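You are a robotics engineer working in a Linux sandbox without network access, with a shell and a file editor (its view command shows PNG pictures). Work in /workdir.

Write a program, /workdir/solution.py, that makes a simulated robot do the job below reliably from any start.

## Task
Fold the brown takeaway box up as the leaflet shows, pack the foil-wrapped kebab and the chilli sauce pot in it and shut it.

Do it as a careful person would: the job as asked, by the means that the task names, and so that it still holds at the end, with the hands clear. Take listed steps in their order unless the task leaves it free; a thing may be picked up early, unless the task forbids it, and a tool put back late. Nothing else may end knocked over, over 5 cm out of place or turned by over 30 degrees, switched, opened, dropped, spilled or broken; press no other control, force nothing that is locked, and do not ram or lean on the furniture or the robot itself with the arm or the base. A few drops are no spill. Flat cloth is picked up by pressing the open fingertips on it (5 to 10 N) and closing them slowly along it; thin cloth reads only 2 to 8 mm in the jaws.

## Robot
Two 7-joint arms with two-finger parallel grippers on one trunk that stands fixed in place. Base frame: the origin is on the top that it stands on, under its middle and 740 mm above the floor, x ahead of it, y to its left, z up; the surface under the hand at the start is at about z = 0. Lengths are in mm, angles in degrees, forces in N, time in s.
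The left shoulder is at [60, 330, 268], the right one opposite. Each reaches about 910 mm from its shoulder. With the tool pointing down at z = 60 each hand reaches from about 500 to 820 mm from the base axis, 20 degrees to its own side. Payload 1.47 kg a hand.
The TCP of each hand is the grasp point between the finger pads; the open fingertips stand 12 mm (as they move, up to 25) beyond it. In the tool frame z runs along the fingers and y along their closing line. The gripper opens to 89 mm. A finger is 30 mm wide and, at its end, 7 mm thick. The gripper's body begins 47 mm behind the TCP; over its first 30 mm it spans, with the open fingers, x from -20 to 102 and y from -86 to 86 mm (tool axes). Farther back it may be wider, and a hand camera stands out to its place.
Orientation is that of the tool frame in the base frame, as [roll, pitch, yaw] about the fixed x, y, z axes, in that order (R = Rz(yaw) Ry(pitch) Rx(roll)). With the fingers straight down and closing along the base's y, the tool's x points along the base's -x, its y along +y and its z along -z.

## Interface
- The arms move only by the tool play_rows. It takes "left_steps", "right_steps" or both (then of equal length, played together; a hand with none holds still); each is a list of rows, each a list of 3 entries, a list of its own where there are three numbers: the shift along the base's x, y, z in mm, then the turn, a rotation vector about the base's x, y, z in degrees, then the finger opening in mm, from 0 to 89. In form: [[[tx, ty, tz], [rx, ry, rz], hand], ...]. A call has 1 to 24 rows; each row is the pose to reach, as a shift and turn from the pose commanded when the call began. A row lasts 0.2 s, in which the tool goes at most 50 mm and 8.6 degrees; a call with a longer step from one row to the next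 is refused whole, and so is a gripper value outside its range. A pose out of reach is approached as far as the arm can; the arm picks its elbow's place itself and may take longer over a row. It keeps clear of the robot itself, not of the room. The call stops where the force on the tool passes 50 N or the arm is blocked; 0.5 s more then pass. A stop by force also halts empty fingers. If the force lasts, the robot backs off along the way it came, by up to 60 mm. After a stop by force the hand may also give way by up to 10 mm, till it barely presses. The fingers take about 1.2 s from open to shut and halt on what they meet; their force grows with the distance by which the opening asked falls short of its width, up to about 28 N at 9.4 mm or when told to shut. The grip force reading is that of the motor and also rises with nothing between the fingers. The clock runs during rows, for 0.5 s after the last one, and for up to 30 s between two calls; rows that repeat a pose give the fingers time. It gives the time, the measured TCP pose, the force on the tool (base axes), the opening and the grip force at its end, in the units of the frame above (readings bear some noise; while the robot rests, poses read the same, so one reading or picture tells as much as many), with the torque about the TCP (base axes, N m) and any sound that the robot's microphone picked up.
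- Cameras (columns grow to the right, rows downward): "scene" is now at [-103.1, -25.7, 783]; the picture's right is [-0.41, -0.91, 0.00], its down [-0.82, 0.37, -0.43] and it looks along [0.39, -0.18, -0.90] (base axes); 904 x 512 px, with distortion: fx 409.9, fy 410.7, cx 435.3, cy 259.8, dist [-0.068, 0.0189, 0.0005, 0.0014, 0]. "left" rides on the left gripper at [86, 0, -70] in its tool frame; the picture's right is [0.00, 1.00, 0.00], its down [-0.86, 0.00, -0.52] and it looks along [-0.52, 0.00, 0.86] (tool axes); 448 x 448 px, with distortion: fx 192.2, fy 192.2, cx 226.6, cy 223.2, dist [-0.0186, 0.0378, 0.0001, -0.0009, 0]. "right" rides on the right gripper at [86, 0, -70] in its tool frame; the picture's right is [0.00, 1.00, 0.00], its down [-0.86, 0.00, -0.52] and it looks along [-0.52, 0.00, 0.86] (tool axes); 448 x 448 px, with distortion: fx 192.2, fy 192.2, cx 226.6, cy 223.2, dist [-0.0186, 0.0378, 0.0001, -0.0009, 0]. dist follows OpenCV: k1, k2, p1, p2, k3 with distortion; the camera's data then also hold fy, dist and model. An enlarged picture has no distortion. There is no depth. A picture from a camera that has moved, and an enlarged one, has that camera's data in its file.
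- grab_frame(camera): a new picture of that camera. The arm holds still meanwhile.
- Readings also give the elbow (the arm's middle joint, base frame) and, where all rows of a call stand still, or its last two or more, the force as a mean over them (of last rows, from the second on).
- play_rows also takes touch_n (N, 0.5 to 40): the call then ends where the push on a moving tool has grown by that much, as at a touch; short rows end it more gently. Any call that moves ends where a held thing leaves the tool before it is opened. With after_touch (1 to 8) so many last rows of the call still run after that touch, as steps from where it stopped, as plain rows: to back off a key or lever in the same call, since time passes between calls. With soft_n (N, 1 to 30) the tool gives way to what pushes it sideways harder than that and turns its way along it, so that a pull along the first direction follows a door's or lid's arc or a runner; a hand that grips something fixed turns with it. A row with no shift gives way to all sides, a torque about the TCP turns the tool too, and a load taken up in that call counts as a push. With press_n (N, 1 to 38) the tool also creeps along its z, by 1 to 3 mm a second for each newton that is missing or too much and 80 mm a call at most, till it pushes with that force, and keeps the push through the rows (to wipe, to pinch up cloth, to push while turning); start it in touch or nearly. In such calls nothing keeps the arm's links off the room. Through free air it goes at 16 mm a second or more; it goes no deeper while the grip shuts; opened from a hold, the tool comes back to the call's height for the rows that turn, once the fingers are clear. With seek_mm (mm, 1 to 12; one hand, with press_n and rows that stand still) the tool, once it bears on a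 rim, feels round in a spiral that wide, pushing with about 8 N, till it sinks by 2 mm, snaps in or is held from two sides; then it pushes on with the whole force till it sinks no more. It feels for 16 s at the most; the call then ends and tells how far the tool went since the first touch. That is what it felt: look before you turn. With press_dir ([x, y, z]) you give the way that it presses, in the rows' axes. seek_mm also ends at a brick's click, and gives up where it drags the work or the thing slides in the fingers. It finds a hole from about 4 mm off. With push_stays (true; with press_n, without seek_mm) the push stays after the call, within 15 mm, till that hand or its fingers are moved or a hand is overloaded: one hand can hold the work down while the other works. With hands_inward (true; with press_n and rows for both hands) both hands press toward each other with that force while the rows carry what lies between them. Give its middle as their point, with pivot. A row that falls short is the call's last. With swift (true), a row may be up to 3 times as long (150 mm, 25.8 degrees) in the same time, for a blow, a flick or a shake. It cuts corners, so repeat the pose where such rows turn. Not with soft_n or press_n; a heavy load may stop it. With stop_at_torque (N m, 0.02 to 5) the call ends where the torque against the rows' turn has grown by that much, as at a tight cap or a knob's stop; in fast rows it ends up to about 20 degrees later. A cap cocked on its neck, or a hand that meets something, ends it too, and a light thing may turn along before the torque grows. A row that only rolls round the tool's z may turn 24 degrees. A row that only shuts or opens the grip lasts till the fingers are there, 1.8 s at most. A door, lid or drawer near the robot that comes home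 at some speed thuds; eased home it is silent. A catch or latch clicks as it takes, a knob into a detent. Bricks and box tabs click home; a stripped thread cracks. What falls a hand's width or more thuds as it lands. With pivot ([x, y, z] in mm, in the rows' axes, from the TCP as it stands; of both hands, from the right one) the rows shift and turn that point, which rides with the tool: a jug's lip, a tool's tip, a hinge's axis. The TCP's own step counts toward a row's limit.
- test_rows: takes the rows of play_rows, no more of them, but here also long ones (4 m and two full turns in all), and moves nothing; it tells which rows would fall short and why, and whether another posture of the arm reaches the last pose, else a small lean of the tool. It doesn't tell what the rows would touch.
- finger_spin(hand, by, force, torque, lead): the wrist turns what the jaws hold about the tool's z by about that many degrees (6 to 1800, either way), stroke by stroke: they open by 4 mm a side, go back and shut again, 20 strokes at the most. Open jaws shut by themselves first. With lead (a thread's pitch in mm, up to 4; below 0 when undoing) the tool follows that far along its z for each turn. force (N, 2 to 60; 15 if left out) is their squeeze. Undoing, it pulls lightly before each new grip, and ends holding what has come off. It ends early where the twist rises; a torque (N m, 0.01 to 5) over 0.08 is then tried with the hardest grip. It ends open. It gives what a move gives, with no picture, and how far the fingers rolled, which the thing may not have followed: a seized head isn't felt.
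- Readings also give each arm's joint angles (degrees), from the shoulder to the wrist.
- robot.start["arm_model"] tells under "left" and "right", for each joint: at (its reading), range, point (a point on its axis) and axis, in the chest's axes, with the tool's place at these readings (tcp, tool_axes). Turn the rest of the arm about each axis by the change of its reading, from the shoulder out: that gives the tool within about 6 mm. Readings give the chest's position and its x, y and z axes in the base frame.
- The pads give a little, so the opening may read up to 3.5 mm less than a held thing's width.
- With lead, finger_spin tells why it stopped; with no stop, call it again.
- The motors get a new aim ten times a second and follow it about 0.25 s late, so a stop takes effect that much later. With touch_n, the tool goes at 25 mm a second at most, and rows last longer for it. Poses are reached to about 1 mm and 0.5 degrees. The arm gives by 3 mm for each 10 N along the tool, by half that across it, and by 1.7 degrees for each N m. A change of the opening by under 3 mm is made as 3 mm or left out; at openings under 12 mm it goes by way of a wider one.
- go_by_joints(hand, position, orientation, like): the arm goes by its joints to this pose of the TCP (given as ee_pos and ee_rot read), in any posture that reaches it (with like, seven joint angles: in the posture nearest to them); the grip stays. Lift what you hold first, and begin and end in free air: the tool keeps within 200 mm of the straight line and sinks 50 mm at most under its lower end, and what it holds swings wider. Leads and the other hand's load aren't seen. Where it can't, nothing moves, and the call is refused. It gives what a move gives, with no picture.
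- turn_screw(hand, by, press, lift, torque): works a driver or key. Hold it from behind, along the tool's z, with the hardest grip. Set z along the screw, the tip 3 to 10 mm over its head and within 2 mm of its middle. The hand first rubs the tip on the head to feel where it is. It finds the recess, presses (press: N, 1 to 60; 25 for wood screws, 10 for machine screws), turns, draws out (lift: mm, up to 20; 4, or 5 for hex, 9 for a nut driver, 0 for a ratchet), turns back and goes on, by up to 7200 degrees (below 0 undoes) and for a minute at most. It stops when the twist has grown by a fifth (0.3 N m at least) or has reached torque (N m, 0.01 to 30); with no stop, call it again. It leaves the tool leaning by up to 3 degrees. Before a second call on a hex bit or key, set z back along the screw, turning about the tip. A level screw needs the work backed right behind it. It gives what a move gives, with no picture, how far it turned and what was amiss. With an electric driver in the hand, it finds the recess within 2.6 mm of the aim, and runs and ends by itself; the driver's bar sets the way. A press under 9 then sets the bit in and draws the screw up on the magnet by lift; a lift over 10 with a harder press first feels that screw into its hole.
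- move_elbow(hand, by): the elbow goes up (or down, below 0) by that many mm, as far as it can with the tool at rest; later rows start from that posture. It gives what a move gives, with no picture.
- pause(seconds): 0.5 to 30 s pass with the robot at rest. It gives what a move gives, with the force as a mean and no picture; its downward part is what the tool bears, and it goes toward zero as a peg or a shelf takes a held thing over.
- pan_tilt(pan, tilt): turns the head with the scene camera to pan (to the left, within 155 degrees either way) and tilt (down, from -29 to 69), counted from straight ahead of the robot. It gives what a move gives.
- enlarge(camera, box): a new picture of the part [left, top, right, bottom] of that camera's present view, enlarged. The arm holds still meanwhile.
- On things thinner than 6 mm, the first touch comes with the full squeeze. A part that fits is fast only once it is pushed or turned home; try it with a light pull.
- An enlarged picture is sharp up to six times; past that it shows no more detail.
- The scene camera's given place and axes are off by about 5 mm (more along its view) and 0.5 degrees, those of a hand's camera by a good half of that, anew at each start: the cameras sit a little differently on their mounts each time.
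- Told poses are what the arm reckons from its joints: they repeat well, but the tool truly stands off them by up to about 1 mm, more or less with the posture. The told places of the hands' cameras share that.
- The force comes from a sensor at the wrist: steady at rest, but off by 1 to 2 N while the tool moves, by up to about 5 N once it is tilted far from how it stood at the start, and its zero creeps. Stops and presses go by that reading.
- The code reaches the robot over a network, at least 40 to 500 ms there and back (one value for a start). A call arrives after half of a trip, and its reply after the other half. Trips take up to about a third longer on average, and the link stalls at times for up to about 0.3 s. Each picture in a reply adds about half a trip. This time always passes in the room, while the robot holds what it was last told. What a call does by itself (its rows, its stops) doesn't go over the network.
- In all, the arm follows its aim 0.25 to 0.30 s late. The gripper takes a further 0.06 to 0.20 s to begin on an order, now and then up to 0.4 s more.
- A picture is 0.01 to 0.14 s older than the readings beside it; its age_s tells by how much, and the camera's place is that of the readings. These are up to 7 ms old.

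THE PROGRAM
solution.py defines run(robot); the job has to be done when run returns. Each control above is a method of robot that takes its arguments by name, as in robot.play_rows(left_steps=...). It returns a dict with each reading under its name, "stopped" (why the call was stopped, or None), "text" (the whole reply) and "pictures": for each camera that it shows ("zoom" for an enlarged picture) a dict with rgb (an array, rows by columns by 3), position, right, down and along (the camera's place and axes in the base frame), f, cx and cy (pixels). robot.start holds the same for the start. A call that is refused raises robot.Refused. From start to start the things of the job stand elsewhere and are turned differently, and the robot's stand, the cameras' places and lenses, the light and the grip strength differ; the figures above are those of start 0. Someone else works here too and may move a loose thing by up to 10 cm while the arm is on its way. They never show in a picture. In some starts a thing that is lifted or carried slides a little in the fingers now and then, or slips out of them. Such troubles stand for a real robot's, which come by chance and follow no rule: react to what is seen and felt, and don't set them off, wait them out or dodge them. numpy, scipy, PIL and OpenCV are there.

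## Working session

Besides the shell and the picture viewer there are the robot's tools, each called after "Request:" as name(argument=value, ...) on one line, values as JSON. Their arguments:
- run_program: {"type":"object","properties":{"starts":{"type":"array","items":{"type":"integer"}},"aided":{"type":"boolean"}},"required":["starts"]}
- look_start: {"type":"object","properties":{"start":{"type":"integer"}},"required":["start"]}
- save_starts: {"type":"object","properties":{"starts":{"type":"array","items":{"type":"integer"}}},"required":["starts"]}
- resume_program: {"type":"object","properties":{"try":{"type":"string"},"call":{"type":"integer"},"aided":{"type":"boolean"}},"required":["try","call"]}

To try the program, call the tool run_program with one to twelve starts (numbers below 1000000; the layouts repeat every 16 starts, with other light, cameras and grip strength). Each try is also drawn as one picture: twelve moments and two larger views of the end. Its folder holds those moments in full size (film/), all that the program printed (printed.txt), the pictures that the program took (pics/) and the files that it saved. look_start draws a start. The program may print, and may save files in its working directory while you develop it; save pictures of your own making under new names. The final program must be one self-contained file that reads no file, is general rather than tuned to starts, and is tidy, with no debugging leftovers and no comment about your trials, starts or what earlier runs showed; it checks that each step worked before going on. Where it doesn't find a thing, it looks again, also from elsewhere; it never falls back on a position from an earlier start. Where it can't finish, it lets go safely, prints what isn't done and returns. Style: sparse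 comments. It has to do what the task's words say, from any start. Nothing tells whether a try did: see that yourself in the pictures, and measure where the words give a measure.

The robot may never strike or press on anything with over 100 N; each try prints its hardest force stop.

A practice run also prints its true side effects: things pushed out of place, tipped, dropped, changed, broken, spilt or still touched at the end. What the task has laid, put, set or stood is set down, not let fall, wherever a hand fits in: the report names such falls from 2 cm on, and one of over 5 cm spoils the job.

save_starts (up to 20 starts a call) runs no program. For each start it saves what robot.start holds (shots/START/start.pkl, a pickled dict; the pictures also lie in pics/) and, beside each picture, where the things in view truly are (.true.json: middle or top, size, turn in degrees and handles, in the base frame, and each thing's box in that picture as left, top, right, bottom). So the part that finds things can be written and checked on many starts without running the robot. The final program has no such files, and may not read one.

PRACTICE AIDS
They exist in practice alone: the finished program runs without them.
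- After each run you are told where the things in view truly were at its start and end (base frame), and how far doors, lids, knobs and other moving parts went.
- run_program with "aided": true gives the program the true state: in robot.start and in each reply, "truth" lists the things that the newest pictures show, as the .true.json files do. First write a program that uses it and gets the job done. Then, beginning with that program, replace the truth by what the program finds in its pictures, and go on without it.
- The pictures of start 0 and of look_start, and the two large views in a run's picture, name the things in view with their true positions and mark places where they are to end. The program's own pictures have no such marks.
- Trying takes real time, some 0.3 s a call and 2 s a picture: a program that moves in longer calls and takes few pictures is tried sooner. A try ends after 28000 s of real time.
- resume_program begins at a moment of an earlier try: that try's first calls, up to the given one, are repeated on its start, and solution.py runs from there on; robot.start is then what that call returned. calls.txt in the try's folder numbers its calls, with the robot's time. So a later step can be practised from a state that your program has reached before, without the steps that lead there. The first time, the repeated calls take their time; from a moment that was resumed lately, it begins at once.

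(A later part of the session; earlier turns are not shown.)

```bash
cd /workdir && ls && cat main.py && cat mk.py
```

```text
__pycache__
bak10
bulge.py
cam.py
cl.py
coll.py
core.py
dev.py
dry.py
ev.sh
gap.py
job.py
kin.py
ld.py
lg.sh
lib0.py
main.py
mk.py
mk.sh
pics
rl.py
rnd.py
run.py
runs
shots
solution.py
start0
steps.py
sub.py
tmp
vision.py

    def complete(self, name, stage):
        for _ in range(3):
            try:
                stage()
                return True
            except Failed as problem:
                print(f"While {name}: {problem}.")
                self.let_go()
        return False


def run(robot):
    job = Job(robot)
    stages = job.stages()
    while stages and job.complete(*stages[0]):
        del stages[0]
    if stages:
        print("Not done: " + ", ".join(name for name, _ in stages) + ".")
#!/usr/bin/env python3
# mk.py [run=044_start1 begin=5] [end=7] [cheat=1] [dump=1] [verb=1] | final
import sys,pickle,base64,zlib,py_compile
a=dict(x.split('=') for x in sys.argv[1:] if '=' in x); R=lambda n:open('/workdir/'+n).read()
src=R('core.py')+R('vision.py')+R('steps.py')+R('job.py')
if 'chunk' in a: src=src.replace('min(24, 170 // turn)','min(%s, 170 // turn)'%a['chunk'])
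if 'final' in sys.argv: src+=R('main.py')
else:
    state='';first=0
    if 'run' in a:
        first,st=pickle.load(open('/workdir/runs/%s/states.pkl'%a['run'],'rb'))[int(a.get('state',a['begin']))]; state=base64.b64encode(zlib.compress(st)).decode(); print('resume at call',first)
    src+='\nSTOP=%s;TRIES=%s'%(a.get('stop',99999),a.get('tries',3))
    src+='\nBEGIN=%s;END=%s;CHEAT=%s;DUMP=%s;VERB=%s;FIRST=%d;STATE=%r\n'%(a.get('begin',0),a.get('end',99),a.get('cheat',0),a.get('dump',1),a.get('verb',0),first,state)+R('dev.py')
if 'exp' in a:
    src+='\ndef run(robot):\n    j=Dev(robot); b=j.b; o=dict(b.opening),dict(b.aim); j.restore(zlib.decompress(base64.b64decode(STATE))); b.opening,b.aim=o; b.n=%s; j.box=f=b.true_box()\n    b.opening.update({h:0 for h in SIDE if b.width(h)<7})\n    def P(*a): print(*a,*[x for x in b.ang().split() if "ear" not in x],*["%%s %%s f%%s w%%.1f"%%(h[0],np.round(f.local(b.tip(h)),1).tolist(),np.round(b.force(h)@f.R,1).tolist(),b.width(h)) for h in WATCH])\n    try:\n'%a.get('at',0)+''.join('        '+l for l in R(a['exp']).splitlines(True))+"\n    except Exception: print(traceback.format_exc()[-600:])\n    open('log.txt','w').write('\\n'.join(b.log))\n    if SHOTS: pickle.dump(SHOTS,open('shots.pkl','wb'))\nWATCH=%r\n"%[h for h in ('left','right') if h[0] in a.get('watch','lr')]
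open('/workdir/solution.py','w').write(src); py_compile.compile('/workdir/solution.py',doraise=True)
```

```bash
cd /workdir && cat job.py
```

```text
class Eyes:
    def __init__(self, b):
        self.b, self.casts, self.head, self.bias = b, {}, None, np.zeros(3)
        self.mounts = {camera: np.zeros(6) for camera in ("scene", *SIDE)}

    def view(self, camera, shot):
        links = [ball for hand in SIDE for ball in self.b.arms[hand].links(self.b.last[hand + "_joint angles"])]
        shot = dict(shot, position=np.array(shot["position"]) - self.bias)
        view = View(camera, shot, self.mounts[camera], links, self.casts.get(camera))
        self.casts.setdefault(camera, view.cast)
        return view

    def look(self, camera):
        view = self.view(camera, self.b.call("grab_frame", camera=camera)["pictures"][camera])
        if camera == "scene":
            self.head = view
        return view

    def all_round(self):
        return [self.look(camera) for camera in self.mounts]

    def zoom(self, f, folds):
        """The head camera's enlarged view of the box."""
        uv = self.head.project(f.world(np.vstack(list(panels(folds).values()))))
        size = np.array(self.head.card.shape[::-1])
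        box = np.r_[np.clip(uv.min(0) - 35, 0, size - 60), np.clip(uv.max(0) + 35, 60, size)]
        reply = self.b.call("enlarge", camera="scene", box=box.astype(int).tolist())
        return self.view("scene", reply["pictures"]["zoom"])


def blank_distances():
    mask = np.ones((500, 500), np.uint8)
    for corners in panels({}).values():
        cv2.fillPoly(mask, [np.round(corners[:, :2] / 2 + 250).astype(np.int32)], 0)
    return 2 * cv2.distanceTransform(mask, cv2.DIST_L2, 5)


BLANK = blank_distances()
ROBOT = [(np.array([0, 0, z]), 50) for z in (0, 50, 100)] + [(np.array([30, 0, 165]), 45)] + \
        [(np.array([43 - 0.22 * z, 0, z]), 38) for z in range(200, 760, 40)] + \
        [(np.array([60, y, z]), 63 if z < 200 else 80) for y in (-330, 330) for z in range(0, 300, 45)]


def gaps(frames, points):
    """The distance of these points from the flat blank, for each of its poses."""
    return np.array([sample(BLANK, np.clip(f.local(points)[..., :2] / 2 + 250, 0, 499)) for f in frames])


def glide(*stops):
    """Poses of the box from stop to stop, each (x, y, heading)."""
    frames = []
    for a, b in zip(np.array(stops), np.array(stops[1:])):
        n = int(np.max(np.abs(b - a) / [20, 20, 5])) + 1
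        frames += [Frame(*(a + (b - a) * k / n)) for k in range(1, n + 1)]
    return frames


def hull(arm, pose):
    """The arm's joint angles in this pose, and balls that fill its hand and forearm."""
    tip, R, opening, *twist = pose
    length, half = tip_length(opening), opening / 2
    p = tip - R[:, 2] * length
    q = arm.posture(p, R, *twist)
    _, _, joints, axes = arm.forward(q)
    hand = [((0, s * y, z), r) for s in (-1, 1) for y, z, r in
            ((half + 1, length - 8, 14), (half + 2, length - 30, 15), (32 + 0.77 * half, -45, 22))]
    hand += [((0, 0, -80), 48), ((0, 0, -135), 50), ((45, 0, -65), 28), ((80, 0, -65), 28)]
    wrist = [(joints[6], 55)] + [(joints[5] + axes[5] * out, 45) for out in (-32, 32)]
    forearm = [(joints[3] + (joints[5] - joints[3]) * k, 55) for k in (0.5, 0.75, 1)]
    return q, [(p + R @ at, r) for at, r in hand] + wrist + forearm


def trouble(arm, pose, obstacles, cargo=()):
    """Zero for a pose that the arm takes with ease and clear of everything, else more the worse it is."""
    q, balls = hull(arm, pose)
    balls += [(pose[0] + unit(pose[1][:, 0] * [1, 1, 0]) * along, 20) for along in cargo]
    tcp, tool, joints, _ = arm.forward(q)
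    miss = np.linalg.norm(tcp + tool[:, 2] * tip_length(pose[2]) - pose[0])
    obstacles = obstacles + [(arm.shoulder * [1, -1, 1] - EZ * z, 112) for z in (0, 50)]
    (a, ra), (b, rb) = (map(np.array, zip(*group)) for group in (balls, obstacles))
    gap = (np.linalg.norm(a[:, None] - b, axis=2) - ra[:, None] - rb).min()
    elbow_out = abs(joints[2][1]) - abs(arm.shoulder[1]) if q[1] < 0 else 0
    strain = [3 * (q[3] - 175), 45 - q[3], abs(q[6]) - 160, 18 - q[5], 5 * (miss - 1)]
    nearness = [(elbow_out - 55) / 3, 2 * (8 - gap), (30 - gap) / 5]
    return np.clip(strain + nearness, 0, None).sum()


class Load:
    """How a loose thing is gripped: the fingertips' height, their openings and its place across the box."""

    def __init__(self, name, z, wide, narrow, loose, x):
        self.name, self.z, self.wide, self.narrow, self.loose, self.x = name, z, wide, narrow, loose, x
        self.spine = range(-52, 53, 26) if name == "kebab" else [0]
        self.at, self.yaw, self.ruled_out, self.fell, self.regrips = None, 0, [], False, 0

    def grips(self):
        """The directions of the camera and the leans towards it that will do."""
        if self.name == "kebab":
            return [(self.yaw + turn, lean) for turn in (0, 180) for lean in (0, 10, -10, 20, -20)]
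        return [(yaw, lean) for yaw in range(0, 360, 15) for lean in (10, 15)]

    def lies_well(self, f):
        x, y, _ = f.local(self.at)
        if self.name == "kebab":
            return 7 < x < 32 and abs(y) < 28 and abs(cos(self.yaw - f.heading)) < 0.2
        return x < -18 and abs(y) < 62

    def points(self):
        return np.array([self.at + [cos(self.yaw) * u, sin(self.yaw) * u, 0] for u in self.spine])


def cheapest(options, count=None):
    return sorted(options, key=lambda option: option[0])[:count]


def leaning(yaw, lean):
    return Frame(0, 0, yaw).tool(0, lean)


def skirt(start, end):
    """The corner by which a level move keeps away from the robot's feet."""
    inner, outer = sorted((start, end), key=lambda p: p[0])
    return np.array([outer[0], inner[1] + 0.3 * (outer[1] - inner[1]), start[2]])


class Job:
    def __init__(self, robot):
        self.b = Hands(robot)
        self.eyes = Eyes(self.b)
        self.box, self.folds = Frame(220, 0, 0), {}
        self.kebab, self.pot = Load("kebab", 12, 70, 37, 48, 17), Load("chilli sauce pot", 9, 64, 43.5, 60, -33)
        self.others, self.holds = {}, {}

    def stages(self):
        return [("finding the things", self.survey),
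                ("lifting the front wall", self.raise_front),
                ("turning the blank round", self.turn_blank),
                ("creasing the front wall", self.fold_front),
                ("raising the back wall", self.fold_back),
                ("folding the first ears in", lambda: self.fold_ears(self.far)),
                ("folding the other ears in", lambda: self.fold_ears(self.near)),
                ("locking the first side wall", lambda: self.lock_side(self.near)),
                ("locking the other side wall", lambda: self.lock_side(self.far)),
                ("packing the kebab", lambda: self.pack(self.kebab)),
                ("packing the chilli sauce", lambda: self.pack(self.pot)),
                ("folding the lid's first wing", lambda: self.fold_wing(self.far)),
                ("folding the lid's other wing", lambda: self.fold_wing(self.near)),
                ("folding the tuck flap", self.fold_tuck),
                ("shutting the lid", self.shut)]

    def let_go(self):
        b, carrier, self.holds = self.b, self.holds.get("load"), {}
        for aside in (0, 40, 90):
            try:
                for hand in SIDE:
                    b.sync(hand)
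                if carrier and b.grips(carrier):
                    b.touch(carrier, -EZ * (b.tip(carrier)[2] - 8), 3, 3)
                return withdraw(b, aside)
            except Failed as problem:
                print(f"While letting go: {problem}.")

    def survey(self):
        b, eyes = self.b, self.eyes
        b.call("pan_tilt", pan=0, tilt=64)
        for hand in sorted(SIDE, key=lambda h: -abs(b.pose(h)[0][1])):
            rest(b, hand)
        head = eyes.look("scene")
        first, _ = fit([head], search(head, {}, self.box, range(-180, 180, 4)), {})
        views = [eyes.zoom(first, {}), *map(eyes.look, SIDE)]
        b.play({hand: [(np.array([310, y * 250, 270]), down(y * 90))] for hand, y in SIDE.items()})
        b.call("pause", seconds=0.5)
        views += map(eyes.look, SIDE)
        b.play({hand: [(np.array([360, y * 345, 300]), down(0))] for hand, y in SIDE.items()})
        last, share = fit([eyes.look("scene")], first, {})
        if share < 0.5 or not last.near(first, 3, 1.5):
            raise Failed("the flat box was not found, or it was moved meanwhile")
        self.box, _ = fit(views, first, {}, calibrate=True)
        self.edge = table_edge(eyes.head)
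        if self.edge is None or abs(self.box.heading) > 80:
            raise Failed("the box cannot be worked on where it lies")
        self.plans = [Plan(view, 0, self.edge) for view in [eyes.head] + views]
        self.find([eyes.head] + views, [self.kebab, self.pot])

    def locate(self, *hands):
        """Finds the box anew, with the head's camera and those of these hands. Gives their views."""
        eyes, guess = self.eyes, self.box
        for span, enough in ((0, 0.65), (40, 0.6), (88, 0.55)):
            if span:
                head, headings = eyes.look("scene"), self.box.heading + np.arange(-span, span, 4)
                guess, _ = fit([head], search(head, self.folds, self.box, headings), self.folds)
            views = [eyes.zoom(guess, self.folds), *map(eyes.look, hands)]
            box, share = fit(views, guess, self.folds)
            if share > enough and box.near(guess, 12, 6):
                self.box = box
                return views
        raise Failed("the box was lost from sight")

    def confirm(self, views, problem, *faults):
        """Fails if one of these faulty folds matches the views clearly better, and takes it as the box's state."""
        options = [self.folds] + [{**self.folds, **fault} for fault in faults]
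        scores = likeness(views, self.box, options)
        if scores.max() > scores[0] + 150:
            self.folds = options[np.argmax(scores)]
            raise Failed(problem)

    def spot(self, views, loads):
        """Notes where these views show the loose things. Gives the loads that they don't show."""
        pots = {}
        for view in views:
            for colour, at in find_pots(view, self.edge):
                pots.setdefault(colour, []).append(at)
        pots = {colour: np.median(seen, axis=0) for colour, seen in pots.items()}
        self.others.update({colour: at for colour, at in pots.items()
                            if colour != "red" and np.linalg.norm(at - self.others.get(colour, at)) < 120})
        missing = [load for load in loads if not self.in_box(views[0], load)]
        if self.pot in missing and "red" in pots:
            self.pot.at = pots["red"]
            missing.remove(self.pot)
        if self.kebab in missing:
            matches = [find_kebab(view, self.edge, self.kebab.ruled_out) for view in views]
            score, at, yaw = max(matches, key=lambda found: found[0])
            if score > 0.29:
                self.kebab.at, self.kebab.yaw = at, yaw
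                missing.remove(self.kebab)
        return missing

    def in_box(self, view, load):
        """Notes the load's place if this view shows it in the box."""
        found = self.folds.get("back") == 90 and find_in_box(view, self.box, load is self.kebab)
        if found:
            load.at, load.yaw = found
        return bool(found)

    def find(self, views, loads):
        b, eyes = self.b, self.eyes
        loads = self.spot(views, loads)
        for hand, y in SIDE.items():
            for tip, yaw in (((430, 150, 320), 0), ((380, 330, 290), -50)):
                if loads:
                    b.swing(hand, np.multiply(tip, [1, y, 1]), down(yaw * y))
                    b.call("pause", seconds=0.5)
                    loads = self.spot([eyes.look(hand), eyes.look("scene")], loads)
            rest(b, hand)
        if loads:
            raise Failed(f"the {loads[0].name} was not found")

    def pots(self):
        return np.array([self.pot.at, *self.others.values()])

    def crowding(self, frames):
        """How much the flat blank in these poses comes too near the pots."""
        return np.clip(POT_RADIUS + 16 - gaps(frames, self.pots()), 0, None).max(1).sum()

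    def plan(self):
        """Chooses the way of the half turn and the places at which the box is worked on."""
        start, x = (*self.box.origin[:2], self.box.heading), min(295, self.edge - 40)
        ys, options = range(-150, 151, 10), []
        for near, s in SIDE.items():
            goal = min(ys, key=lambda y: 10 * self.crowding([Frame(x, y, 180)]) + abs(y - s * 15))
            for y in ys:
                for early in (0, 30, 60):
                    frames = glide(start, (x - 35, y, start[2] - s * early), (x - 35, y, -s * 135), (x, goal, -s * 180))
                    cost = 10 * self.crowding(frames) + abs(y - goal) + early / 30 + 100 * (s * start[1] < 0)
                    options.append((cost, near, frames))
        _, self.near, self.turn = cheapest(options)[0]
        self.far = OTHER[self.near]
        self.sites = {hand: self.site(s) for hand, s in SIDE.items()}
        self.home = Frame(min(300, self.edge - 50), self.turn[-1].origin[1] / 3, 180)

    def site(self, s):
        """The box's pose for work on its end on this side, with that side wall over the table's edge."""
        x, best = self.edge - 40, -s * max(30, 260 - 0.6 * self.edge)
        y = min(range(-150, 151, 5), key=lambda y: 10 * self.crowding(glide((x, y, 165), (x, y, 195))) + abs(y - best))
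        return Frame(x, y, 180 - s * 15)

    def swept(self):
        return self.turn + list(self.sites.values())

    def obstacles(self, load):
        balls = ROBOT + [(at + EZ * 12, 25) for at in self.others.values()]
        balls += [(at + EZ * 12, 24) for other in (self.kebab, self.pot) if other is not load for at in other.points()]
        for corners in panels(self.folds).values():
            balls += [(at, 3) for a, b in zip(corners, np.roll(corners, 1, 0))
                      for at in self.box.world(np.linspace(a, b, int(np.linalg.norm(b - a) / 15) + 1)) if at[2] > 20]
        return balls

    def approach(self, load, onward):
        """Brings a hand over the thing, set for the least troublesome grip. Gives the hand and the poses onward."""
        b, obstacles, options = self.b, self.obstacles(load), []
        for hand, arm in b.arms.items():
            for yaw, lean in load.grips():
                R = leaning(yaw, lean)
                cost = abs(lean) / 5 + abs(wrap(yaw - arm.outward(load.at))) / 60
                cost += max(0, -SIDE[hand] * load.at[1]) / 10
                cost += sum(trouble(arm, (load.at + EZ * z, R, load.wide), obstacles) for z in (load.z, 100))
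                options += [(cost, hand, R, way) for way in onward(hand, yaw, lean)]
        carries = []
        for cost, hand, R, way in cheapest(options, 60):
            poses = self.skim(load, hand, (load.at + EZ * (load.z + 40), R, load.narrow), way, obstacles)
            cost += 2 * max(trouble(b.arms[hand], pose, obstacles, load.spine) for pose in poses[::-2]) + len(poses) / 8
< truncated lines 304-346 >
...t[0], 260), np.clip(at[1], SIDE[hand] * 330 - 560, SIDE[hand] * 330 + 560), 300])

    def retire(self, hand):
        tip = self.b.pose(hand)[0]
        if SIDE[hand] * tip[1] < 200:
            self.b.move(hand, (self.aloft(hand, tip),))
        rest(self.b, hand)
        rest(self.b, OTHER[hand])

    def skim(self, load, hand, start, path, obstacles):
        """The path with the thing kept level, and just off the table wherever nothing stands near."""
        tilt, poses = down(split(start[1])[1]).T @ start[1], []
        things = np.array([at for at, _ in obstacles if at[2] < 70])
        for p, R, opening in self.b.between(hand, start, path):
            R = down(split(R)[1])
            room = min(np.linalg.norm((things - p - R[:, 0] * along)[:, :2], axis=1).min() for along in load.spine)
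            if p[2] < load.z + 41:
                p[2] = load.z + np.interp(room, (75, 110), (40, 10))
            poses.append((p, R @ tilt, opening))
        return poses

    def bring(self, load, onward):
        """Carries a thing and sets it down, or takes it back if something is in its way there."""
        b = self.b
        hand, way = self.pick(load, onward)
        self.holds["load"], load.fell, (start, R, _) = hand, False, b.pose(hand)
        way = [(start, R), (start + EZ * 40, R), *way]
        try:
            for _, *path, (end, R) in (way, way[::-1]):
                b.move(hand, *self.skim(load, hand, b.pose(hand), path, self.obstacles(load)), loaded=True)
                if not b.grips(hand):
                    raise Slipped
                if not b.move(hand, (end + EZ * 10, R), step=4, touch_n=4, loaded=True):
                    break
            b.touch(hand, -EZ * 12, 2.5, 1)
            b.move(hand, (None, None, load.loose), (None,), (None,))
            load.at, load.yaw = end * [1, 1, 0], split(R)[1]
        except Slipped:
            print(f"The {load.name} slipped from the fingers.")
            load.fell = True
        del self.holds["load"]
        b.shift(hand, EZ * max(0, 100 - b.pose(hand)[0][2]))
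        self.retire(hand)
        if load.fell:
            self.find(self.eyes.all_round(), [load])

    def make_room(self):
        """Moves the kebab if it lies where the blank will sweep."""
        kebab = self.kebab
        for _ in range(4):
            views = [self.eyes.look("scene"), *self.locate(*SIDE)]
            self.spot(views, [self.pot])
            self.find(views, [kebab])
            self.plan()
            if gaps(self.swept(), kebab.points()).min() > 28:
                return
            spot, axis = self.parking()

            def onward(hand, yaw, lean):
                start, end = kebab.at + EZ * 52, spot + EZ * 52
                return [[(skirt(start, end), leaning(yaw, lean)), (end, R), (spot + EZ * kebab.z, R)]
                        for R in (leaning(axis, lean), leaning(axis + 180, lean))]

            self.bring(kebab, onward)
        raise Failed("the kebab is still in the way")

    def parking(self):
        """The nearest bare place, and the kebab's direction there, that the blank spares and a hand can reach."""
        kebab, points = self.kebab, self.plans[0].points
        table = np.max([plan.pale | plan.card for plan in self.plans], axis=0)
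        from_pots = np.linalg.norm(points[:, :, None] - self.pots(), axis=3).min(2)
        cramped, options = np.minimum(gaps(self.swept(), points).min(0), from_pots - 40) < 44, []
        for yaw in range(0, 180, 30):
            fits = mean_over(table, patch(yaw, -76, 76, -26, 26)) > 0.97
            fits &= mean_over(cramped, patch(yaw, -52, 52, -2, 2)) < 0.005
            brink = 1 - mean_over(table, patch(yaw, -88, 88, -45, 45))
            options += [(np.linalg.norm(at - kebab.at) + abs(wrap(2 * (yaw - kebab.yaw))) / 20 + 500 * risk, at, yaw)
                        for at, risk in zip(points[fits], brink[fits]) if at[0] > 200]
        for _, at, yaw in cheapest(options):
            arm = self.b.arms["left" if at[1] > 0 else "right"]
            grips = [(at + EZ * kebab.z, leaning(camera, 0), kebab.wide) for camera in (yaw, yaw + 180)]
            if min(trouble(arm, pose, ROBOT) for pose in grips) < 5:
                return at, yaw
        raise Failed("there is no room on the table")

    def pin_base(self):
        """Holds the blank down, clear of the other arm. Gives that point, and where to lift the front wall."""
        b, f, hand, s, options = self.b, self.box, self.far, SIDE[self.near], []
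        for x, shift, turn, twist in product((-28, -46), (0, 30, 60, 90), (0, 15), (25, 0, -25)):
            pin = (f.at(x, -s * shift, 0), leaning(f.heading + 180 + s * turn, 3), 85, twist)
            cost = shift / 15 + turn / 4 - twist / 12 + trouble(b.arms[hand], (pin[0] + EZ * 130, *pin[1:]), ROBOT)
            holder = [(at, radius + 15) for at, radius in hull(b.arms[hand], pin)[1][10:]]
            y = s * 25 if shift == 0 else -s * max(25, shift - 25)
            for u, z in ((135, 0), (115, 45)):
                cost += trouble(b.arms[self.near], (f.at(u, y, z), f.tool(0), 0), holder)
            options.append((cost, pin, y))
        for _, (point, *tool), y in cheapest(options):
            if b.line_up(hand, (point + EZ * 160, *tool), (point,)):
                hold(b, hand, point, 18)
                self.holds["base"] = hand
                return point, y
        raise Failed("the blank is out of reach")

    def raise_front(self):
        if self.folds.get("front", 0) > 45:
            return
        self.make_room()
        b, f, near, s = self.b, self.box, self.near, SIDE[self.near]
        pinned, y = self.pin_base()
        b.swing(near, f.at(147, y, 130), f.tool(0, -1), 0)
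        self.locate(near)
        if not self.box.near(f, 8, 3):
            raise Failed("the blank was moved")
        self.folds["front"] = 20
        scoop_front(b, self.box, near, lift_front(b, self.box, near, y))
        self.holds, self.folds["front"] = {"front": near}, 70
        b.leave(self.far, EZ * 15)
        b.move(self.far, (pinned + f.R @ [0, -s * 30, 70],))
        b.swing(self.far, f.at(75, -s * 170, 130), b.pose(self.far)[1])
        rest(b, self.far)

    def carry(self, frames):
        """Slides the box through these poses by its front wall."""
        b, hand = self.b, self.holds["front"]
        tip, R, _ = b.pose(hand)
        local, tool = self.box.local(tip), self.box.R.T @ R
        try:
            b.move(hand, *[(f.at(*local), f.R @ tool) for f in frames], step=15, turn=5, loaded=True)
        finally:
            tip, R, _ = b.pose(hand)
            self.box = Frame(*(tip - R @ tool.T @ local)[:2], bearing(R @ tool[0]))
        self.locate(OTHER[hand])

    def turn_blank(self):
        b, hand, goal = self.b, self.near, self.turn[-1]
        self.locate(self.far)
        if not self.holds:
            hinge = np.array([HALF_X, SIDE[hand] * 35, 0])
            tip, R, opening = wall_pad(self.box, SIDE[hand], hinge, 80, 22, 20, 55)
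            b.swing(hand, tip + EZ * 100, R, opening)
            scoop_front(b, self.box, hand, hinge)
            self.holds["front"] = hand
            self.locate(self.far)
        start = self.box
        self.carry(self.turn[np.argmin([abs(wrap(f.heading - start.heading)) + np.linalg.norm(f.origin - start.origin)
                                        for f in self.turn]):])
        if not self.box.near(goal, 20, 5):
            raise Failed("the blank did not follow the hand")
        if cos(goal.heading - start.heading) < -0.5 and self.box.near(goal, 10, 1):
            # A half turn shows the offset that the cameras share twice over.
            spread = np.eye(2) - (goal.R @ start.R.T)[:2, :2]
            self.eyes.bias[:2] += np.linalg.solve(spread, (self.box.origin - goal.origin)[:2])

    def pin_flap(self):
        if "flap" not in self.holds:
            self.locate(self.far)
            hold_flap(self.b, self.box, self.far)
            self.holds["flap"] = self.far

    def fold_front(self):
        self.pin_flap()
        crease_front(self.b, self.box, self.near)
        self.holds, self.folds["front"] = {"flap": self.far}, 85

    def fold_back(self):
        self.pin_flap()
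        if self.folds.get("back", 0) < 60:
            raise_back(self.b, self.box, self.near)
            self.folds["back"] = 45
            crease_back(self.b, self.box, self.near)
            self.folds["back"] = 82
            rest(self.b, self.near)
        self.confirm(self.locate(self.near), "the back wall did not stay up", {"back": 0}, {"back": 45})

    def place(self, hand, site):
        """Takes the box to a site by its front wall, and keeps hold of it."""
        b, other = self.b, OTHER[hand]
        if not self.holds:
            self.locate(*SIDE)
        if self.holds.get("front") != hand:
            take_front(b, self.box, hand)
            if "front" in self.holds:
                drop_front(b, self.box, other)
            if "flap" in self.holds:
                release(b, other, self.box.at(-10, self.box.side(other) * 215, 110))
            self.holds, self.folds["front"] = {"front": hand}, 90
        elif self.box.near(site, 6, 2.5):
            return
        rest(b, other)
        for _ in range(3):
            self.carry([site])
            if self.box.near(site, 6, 2.5):
                return
        raise Failed("the box did not follow the hand")

    def fold_ears(self, hand):
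        self.place(OTHER[hand], self.sites[hand])
        ears = [(name, self.box.side(hand)) for name in ("front ear", "back ear")]
        bend_ears(self.b, self.box, hand)
        self.folds.update(dict.fromkeys(ears, 90))
        rest(self.b, hand)
        faults = [{ear: angle} for ear in ears for angle in (-12, 40)]
        self.confirm(self.locate(hand), "an ear did not stay folded", *faults)

    def lock_side(self, hand):
        b, t = self.b, self.box.side(hand)
        side, inner = ("side", t), ("inner", t)
        locked, sprung = {side: 90, inner: 90, "back": 90}, {side: 41, inner: 50, "back": self.folds["back"]}
        self.place(OTHER[hand], self.sites[hand])
        if self.folds["back"] < 90:
            right_back(b, self.box, hand)
        self.folds[side], b.clicks = 20, 0
        (regain_side if self.folds.get(inner) else raise_side)(b, self.box, hand)
        self.folds.update(sprung)
        if not roll_side(b, self.box, hand):
            raise Failed("the inner wall did not roll over")
        for x in (10, 35, -10):
            press_side(b, self.box, hand, x, 10)
            if b.clicks > 1:
                break
        b.move(hand, (self.box.at(20, t * 200, 150),))
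        rest(b, hand)
        self.folds.update(locked if b.clicks > 1 else sprung)
        views = self.locate(hand)
        self.folds.update(locked)
        self.confirm(views, "the side wall sprang back", sprung)

    def settle(self, site):
        """Leaves the box at this site, with both hands free. Gives views of it."""
        if not self.holds:
            views = self.locate(*SIDE)
            if self.box.near(site, 20, 8):
                return views
        hand = self.holds.get("front", self.near)
        self.place(hand, site)
        drop_front(self.b, self.box, hand)
        self.holds = {}
        rest(self.b, hand)
        return self.locate(*SIDE)

    def pack(self, load):
        def onward(hand, yaw, lean):
            f, low, high = self.box, load.z + 40, load.z + 83
            t, (x, y, _) = f.side(hand), f.local(load.at)
            last = 0 if load is self.pot else -t * 90
            first = leaning(yaw, lean)
            R, middle, turned = (leaning(f.heading + camera, lean) for camera in (last, last * 2 / 3 - t * 30, -t * 80))
            gate, corner, ways = f.at(-10, t * 265, low), f.at(130, np.sign(y) * 140, low), []
            if np.hypot(x, y) < 240:
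                ways.append([(f.at(x, y, high), first), (f.at(45, np.clip(y, -60, 60), high), R)])
            if t * y > 150:
                ways.append([(skirt(load.at + EZ * low, gate), first), (gate, first), (gate, turned),
                             *[(f.at(5, t * 200, z), turned) for z in (low, high)], (f.at(30, t * 130, high), middle)])
            elif abs(x) > HALF_X or abs(y) > HALF_Y:
                ways.append([(corner, first), (corner, R), (corner + EZ * (high - low), R)])
            return [way + [(f.at(load.x, 0, high), R), (f.at(load.x, 0, load.z + CARD), R)] for way in ways]

        site = self.home
        for _ in range(8):
            inside = self.in_box(self.settle(site)[0], load)
            if inside and (load.lies_well(self.box) and not load.fell or load.regrips > 1):
                return
            load.regrips += inside
            x, y, _ = self.box.local(load.at)
            if not inside and abs(x) < 110 and HALF_Y < abs(y) < 180:
                # No hand fits in between the thing and the lid's wing.
                site = Frame(*self.box.at(0, y - np.sign(y) * 205, 0)[:2], 180)
            else:
                self.bring(load, onward)
        raise Failed(f"the {load.name} is not in the box")

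    def fold_wing(self, hand):
        b, wing = self.b, ("wing", self.box.side(hand))
        if not self.holds:
            self.settle(self.home)
        take_tuck(b, self.box, OTHER[hand])
        if self.holds:
            drop_tuck(b, self.box, hand)
        self.holds = {"tuck": OTHER[hand]}
        bend_wing(b, self.box, hand)
        self.folds[wing] = 93
        rest(b, hand)
        self.confirm(self.locate(hand), "the wing did not stay folded", {wing: 0}, {wing: 50})

    def pin_rim(self):
        if "tuck" in self.holds:
            hand = self.holds.pop("tuck")
            drop_tuck(self.b, self.box, hand)
            rest(self.b, hand)
        if "rim" not in self.holds:
            self.settle(self.home)
            pin_box(self.b, self.box, self.near)
            self.holds["rim"] = self.near
            self.locate(self.far)

    def fold_tuck(self):
        b, hand = self.b, self.far
        self.pin_rim()
        if not self.folds.get("tuck"):
            take_tuck(b, self.box, hand, -90)
            crease_tuck(b, self.box, hand)
            self.folds.update(lid=-8, tuck=52)
            drop_tuck(b, self.box, hand)
            rest(b, hand)
        self.confirm(self.locate(hand), "the tuck flap did not stay folded", {"tuck": 0})

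    def shut(self):
        b, near = self.b, self.near
        self.pin_rim()
        self.folds.update(lid=50, tuck=43)
        height = shut_lid(b, self.box, self.far)
        rest(b, self.far)
        release(b, self.holds.pop("rim"), self.box.at(5, self.box.side(near) * 170, 130))
        views = self.locate(*SIDE)
        self.folds.update(lid=90, tuck=90)
        self.confirm(views, "the lid sprang open", {"lid": 50, "tuck": 43}, {"lid": 70, "tuck": 60})
        if not 53 < height < 63:
            raise Failed("the lid did not go right down")
```

```bash
cd /workdir && cat dev.py
```

```text
import pickle, traceback, base64, zlib
PIV={'front wall':(63.5,0),'back wall':(-63.5,0),'left outer wall':(0,-101),'right outer wall':(0,101)}
LINES=[]
def LOG(*a): LINES.append(' '.join(map(str,a)))
def SAY(*a): LOG(*a); print(*a)
_Hands=Hands
class Hands(_Hands):
    def __init__(s,robot):
        super().__init__(robot); s.truth={}; s.fresh=set(); s.note(robot.start); s.n=FIRST; s.elbow=0; s.log=LINES
    def note(s,r):
        if r.get('truth'):
            new={t['name'].replace('brown takeaway box ','').replace('brown takeaway box','box'):t for t in r['truth']}
            s.truth.update(new); s.fresh=set(new)
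    def call(s,name,**k):
        if s.n>=STOP: raise SystemError('stop')
        s.n+=1; r=super().call(name,**k); s.note(r)
        x=[l for l in r['text'].split('\n') if name not in('grab_frame','enlarge') and 'every row' not in l and l and not l.startswith(('left_','right_','left joints','right joints','chest','head pan','time_s','stops so far')) and 'as was asked' not in l]
        if x: (LOG if all('click' in l or 'held thing left' in l for l in x) else SAY)('   [%d]'%s.n,' | '.join(x).replace('; the commanded pose is now the measured one','')[:220])
        s.elbow=max(s.elbow,s.arms['left'].forward(np.array(s.last['left_joint angles']))[2][2][1]-330)
        if s.truth:
            import sys; fr=sys._getframe(1); names=[]
            while fr and len(names)<8: names.append(fr.f_code.co_name); fr=fr.f_back
            names=[n for n in names if n not in('play','move','call','shift')]
            f=s.true_box()
            s.log.append('%d %s t%.0f box %.1f %.1f %.1f | %s | %s'%(s.n,'<'.join(names[:2]),s.last['time_s'],*f.origin[:2],f.heading,s.ang(),' | '.join('%s %s f%s w%.1f m%s q%s'%(h[0],np.round(f.local(s.tip(h))).astype(int).tolist(),np.round(s.force(h)@f.R,1).tolist(),s.width(h),np.round(s.last[h+'_wrist_torque'],2).tolist(),np.round(s.last[h+'_joint angles']).astype(int).tolist()) for h in SIDE))+' | '+' '.join('%s%s y%s t%s'%(n[0],t['centre'],t['yaw'],t['tilt']) for n,t in s.truth.items() if n.startswith(('foil','chilli'))))
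        return r
    def true_box(s):
        t=s.truth['box']; a=t['yaw']-90; c=np.array(t['centre'][:2],float)
        L=[(0,0)]; W=[c]
        for n,p in PIV.items():
            if n in s.fresh: L.append(p); W.append(s.truth[n]['pivot'][:2])
        if 'box' not in s.fresh and len(L)>1: L=L[1:]; W=W[1:]
        L=np.array(L,float); W=np.array(W,float)
        if len(L)>=2:
            l=L-L.mean(0); w=W-W.mean(0); a2=np.degrees(np.arctan2((l[:,0]*w[:,1]-l[:,1]*w[:,0]).sum(),(l*w).sum()))
            a+=np.clip((a2-a+180)%360-180,-.5,.5) if 'box' in s.fresh else (a2-a+180)%360-180
        c=(W-L@rot(EZ,a)[:2,:2].T).mean(0)
        return Frame(*c,a)
    def ang(s):
        return ' '.join('%s=%.0f'%(n.replace('left ','L').replace('right ','R').replace(' wall','').replace(' ',''),t['now'])+'?'*(n not in s.fresh) for n,t in sorted(s.truth.items()) if 'now' in t and abs(t['now'])>3)
SHOTS=[]
_Eyes=Eyes
class Eyes(_Eyes):
    def view(s,camera,shot):
        v=super().view(camera,shot); b=s.b; j=s.job
        if b.truth and DUMP:
            f=b.true_box(); sh=dict(v.shot); sh['rgb']=cv2.imencode('.png',shot['rgb'])[1]
            SHOTS.append(dict(n=b.n,stage=j.stage,camera=camera,shot=sh,mount=v.mount,links=v.links,cast=s.casts[camera],folds=dict(j.folds),guess=(*j.box.origin[:2],j.box.heading),box=(*f.origin[:2],f.heading),truth=dict(b.truth),hands={h:b.pose(h) for h in SIDE},holds=dict(j.holds)))
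        return v
def err(f,g): return '%.1f %.1f %.1f'%(*g.local(f.origin)[:2],wrap(f.heading-g.heading))
_fit=fit; _likeness=likeness; LAST={}
def fit(*a,**k):
    r=_fit(*a,**k); LAST.setdefault('share',[]).append(round(float(r[1]),2)); return r
def likeness(*a):
    r=_likeness(*a); LOG('  likeness',np.round(r[1:]-r[0]).tolist()); return r
_shut=shut_lid
def shut_lid(*a):
    h=_shut(*a); LOG('  height %.1f'%h); return h
class Dev(Job):
    def __init__(s,robot):
        super().__init__(robot); s.eyes.job=s; s.stage=0
    def locate(s,*a,**k):
        before=s.box; LAST.clear()
        try: r=super().locate(*a,**k)
        finally:
            if s.b.truth:
                g=s.b.true_box(); bad=not s.box.near(g,4,1.5) or len(LAST['share'])>1
                (SAY if bad else LOG)(' #%d loc'%s.b.n,''.join(x[0] for x in a),err(before,g),'>',err(s.box,g),LAST['share'])
            else: LOG(' #%d loc'%s.b.n,err(s.box,before),LAST['share'])
        if CHEAT and not s.box.near(g,2.5,1): s.box=Frame(*g.origin[:2],before.heading+wrap(g.heading-before.heading))
        return r
    def note(s,l,missing,tag):
        t=s.b.truth.get('foil-wrapped kebab' if l is s.kebab else l.name)
        if t:
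            bad=not missing and np.linalg.norm(l.at[:2]-t['centre'][:2])>10
            (SAY if bad else LOG)(' #%d'%s.b.n,tag,l.name[:6],'missing' if missing else '%s %s'%(np.round(l.at[:2]-t['centre'][:2],1),round(wrap(2*(l.yaw-t['yaw']))/2) if l is s.kebab else ''))
        else: LOG(' #%d'%s.b.n,tag,l.name[:6],'missing' if missing else '%s %.0f'%(np.round(l.at[:2],1),l.yaw))
    def spot(s,views,loads):
        r=super().spot(views,loads)
        for l in loads: s.note(l,l in r,'spot')
        return r
    def in_box(s,view,l):
        r=super().in_box(view,l)
        if r: s.note(l,False,'inbox %s'%np.round(s.box.local(l.at)[:2]))
        return r
    def state(s):
        d={k:v for k,v in s.__dict__.items() if k not in('b','eyes','plans','kebab','pot','box','turn','sites','home')}
        F=lambda f:(*map(float,f.origin[:2]),float(f.heading))
        if hasattr(s,'turn'): d['_frames']=([F(f) for f in s.turn],{h:F(f) for h,f in s.sites.items()},F(s.home))
        d['_box']=F(s.box); d['_loads']=[dict(l.__dict__) for l in (s.kebab,s.pot)]; d['_eyes']=(s.eyes.mounts,s.eyes.casts,s.eyes.bias); d['_b']=(s.b.opening,s.b.aim,s.b.n,s.b.truth)
        return pickle.dumps(d)
    def restore(s,data):
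        d=pickle.loads(data); s.box=Frame(*d.pop('_box'))
        if '_frames' in d:
            a,b,c=d.pop('_frames'); s.turn=[Frame(*x) for x in a]; s.sites={h:Frame(*x) for h,x in b.items()}; s.home=Frame(*c)
        for l,x in zip((s.kebab,s.pot),d.pop('_loads')): l.at,l.yaw=x['at'],x['yaw']
        s.eyes.mounts,s.eyes.casts,s.eyes.bias=(*d.pop('_eyes'),np.zeros(3))[:3]; s.b.opening,s.b.aim,s.b.n,truth=d.pop('_b'); s.b.truth={**truth,**s.b.truth} if s.b.truth else {}
        s.__dict__.update(d); s.eyes.look('scene')
        for t in(-1,1):
            if ('ears',t) in s.folds: s.folds['front ear',t]=s.folds['back ear',t]=s.folds.pop(('ears',t)); s.folds['inner',t]=s.folds.get(('side',t),0)
def run(robot):
    j=Dev(robot); b=j.b; states={}
    if STATE: j.restore(zlib.decompress(base64.b64decode(STATE)))
    try:
        for i,(name,fn) in enumerate(j.stages()):
            if not BEGIN<=i<END: continue
            j.stage=i; states[i]=(b.n,j.state()); b.elbow=0
            for attempt in range(TRIES):
                try: fn(); break
                except Failed as e:
                    SAY('!! %d #%d'%(i,b.n),e,'@',traceback.extract_tb(e.__traceback__)[-1].name,b.ang() if b.truth else '')
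                    if TRIES>1: j.let_go()
            else: SAY('GAVE UP'); break
            (SAY if VERB else LOG)('== %d #%d t%.0f elbow %.0f'%(i,b.n,b.last['time_s'],b.elbow),b.ang() if b.truth else '',np.round(j.eyes.bias,1) if i==2 else '')
        else: states[END]=(b.n,j.state()); SAY('DONE #%d t%.0f'%(b.n,b.last['time_s']))
    except Exception:
        SAY(''.join(traceback.format_exc().splitlines(True)[-12:]))
    pickle.dump(states,open('states.pkl','wb')); open('log.txt','w').write('\n'.join(b.log))
    if SHOTS: pickle.dump(SHOTS,open('shots.pkl','wb'))
```

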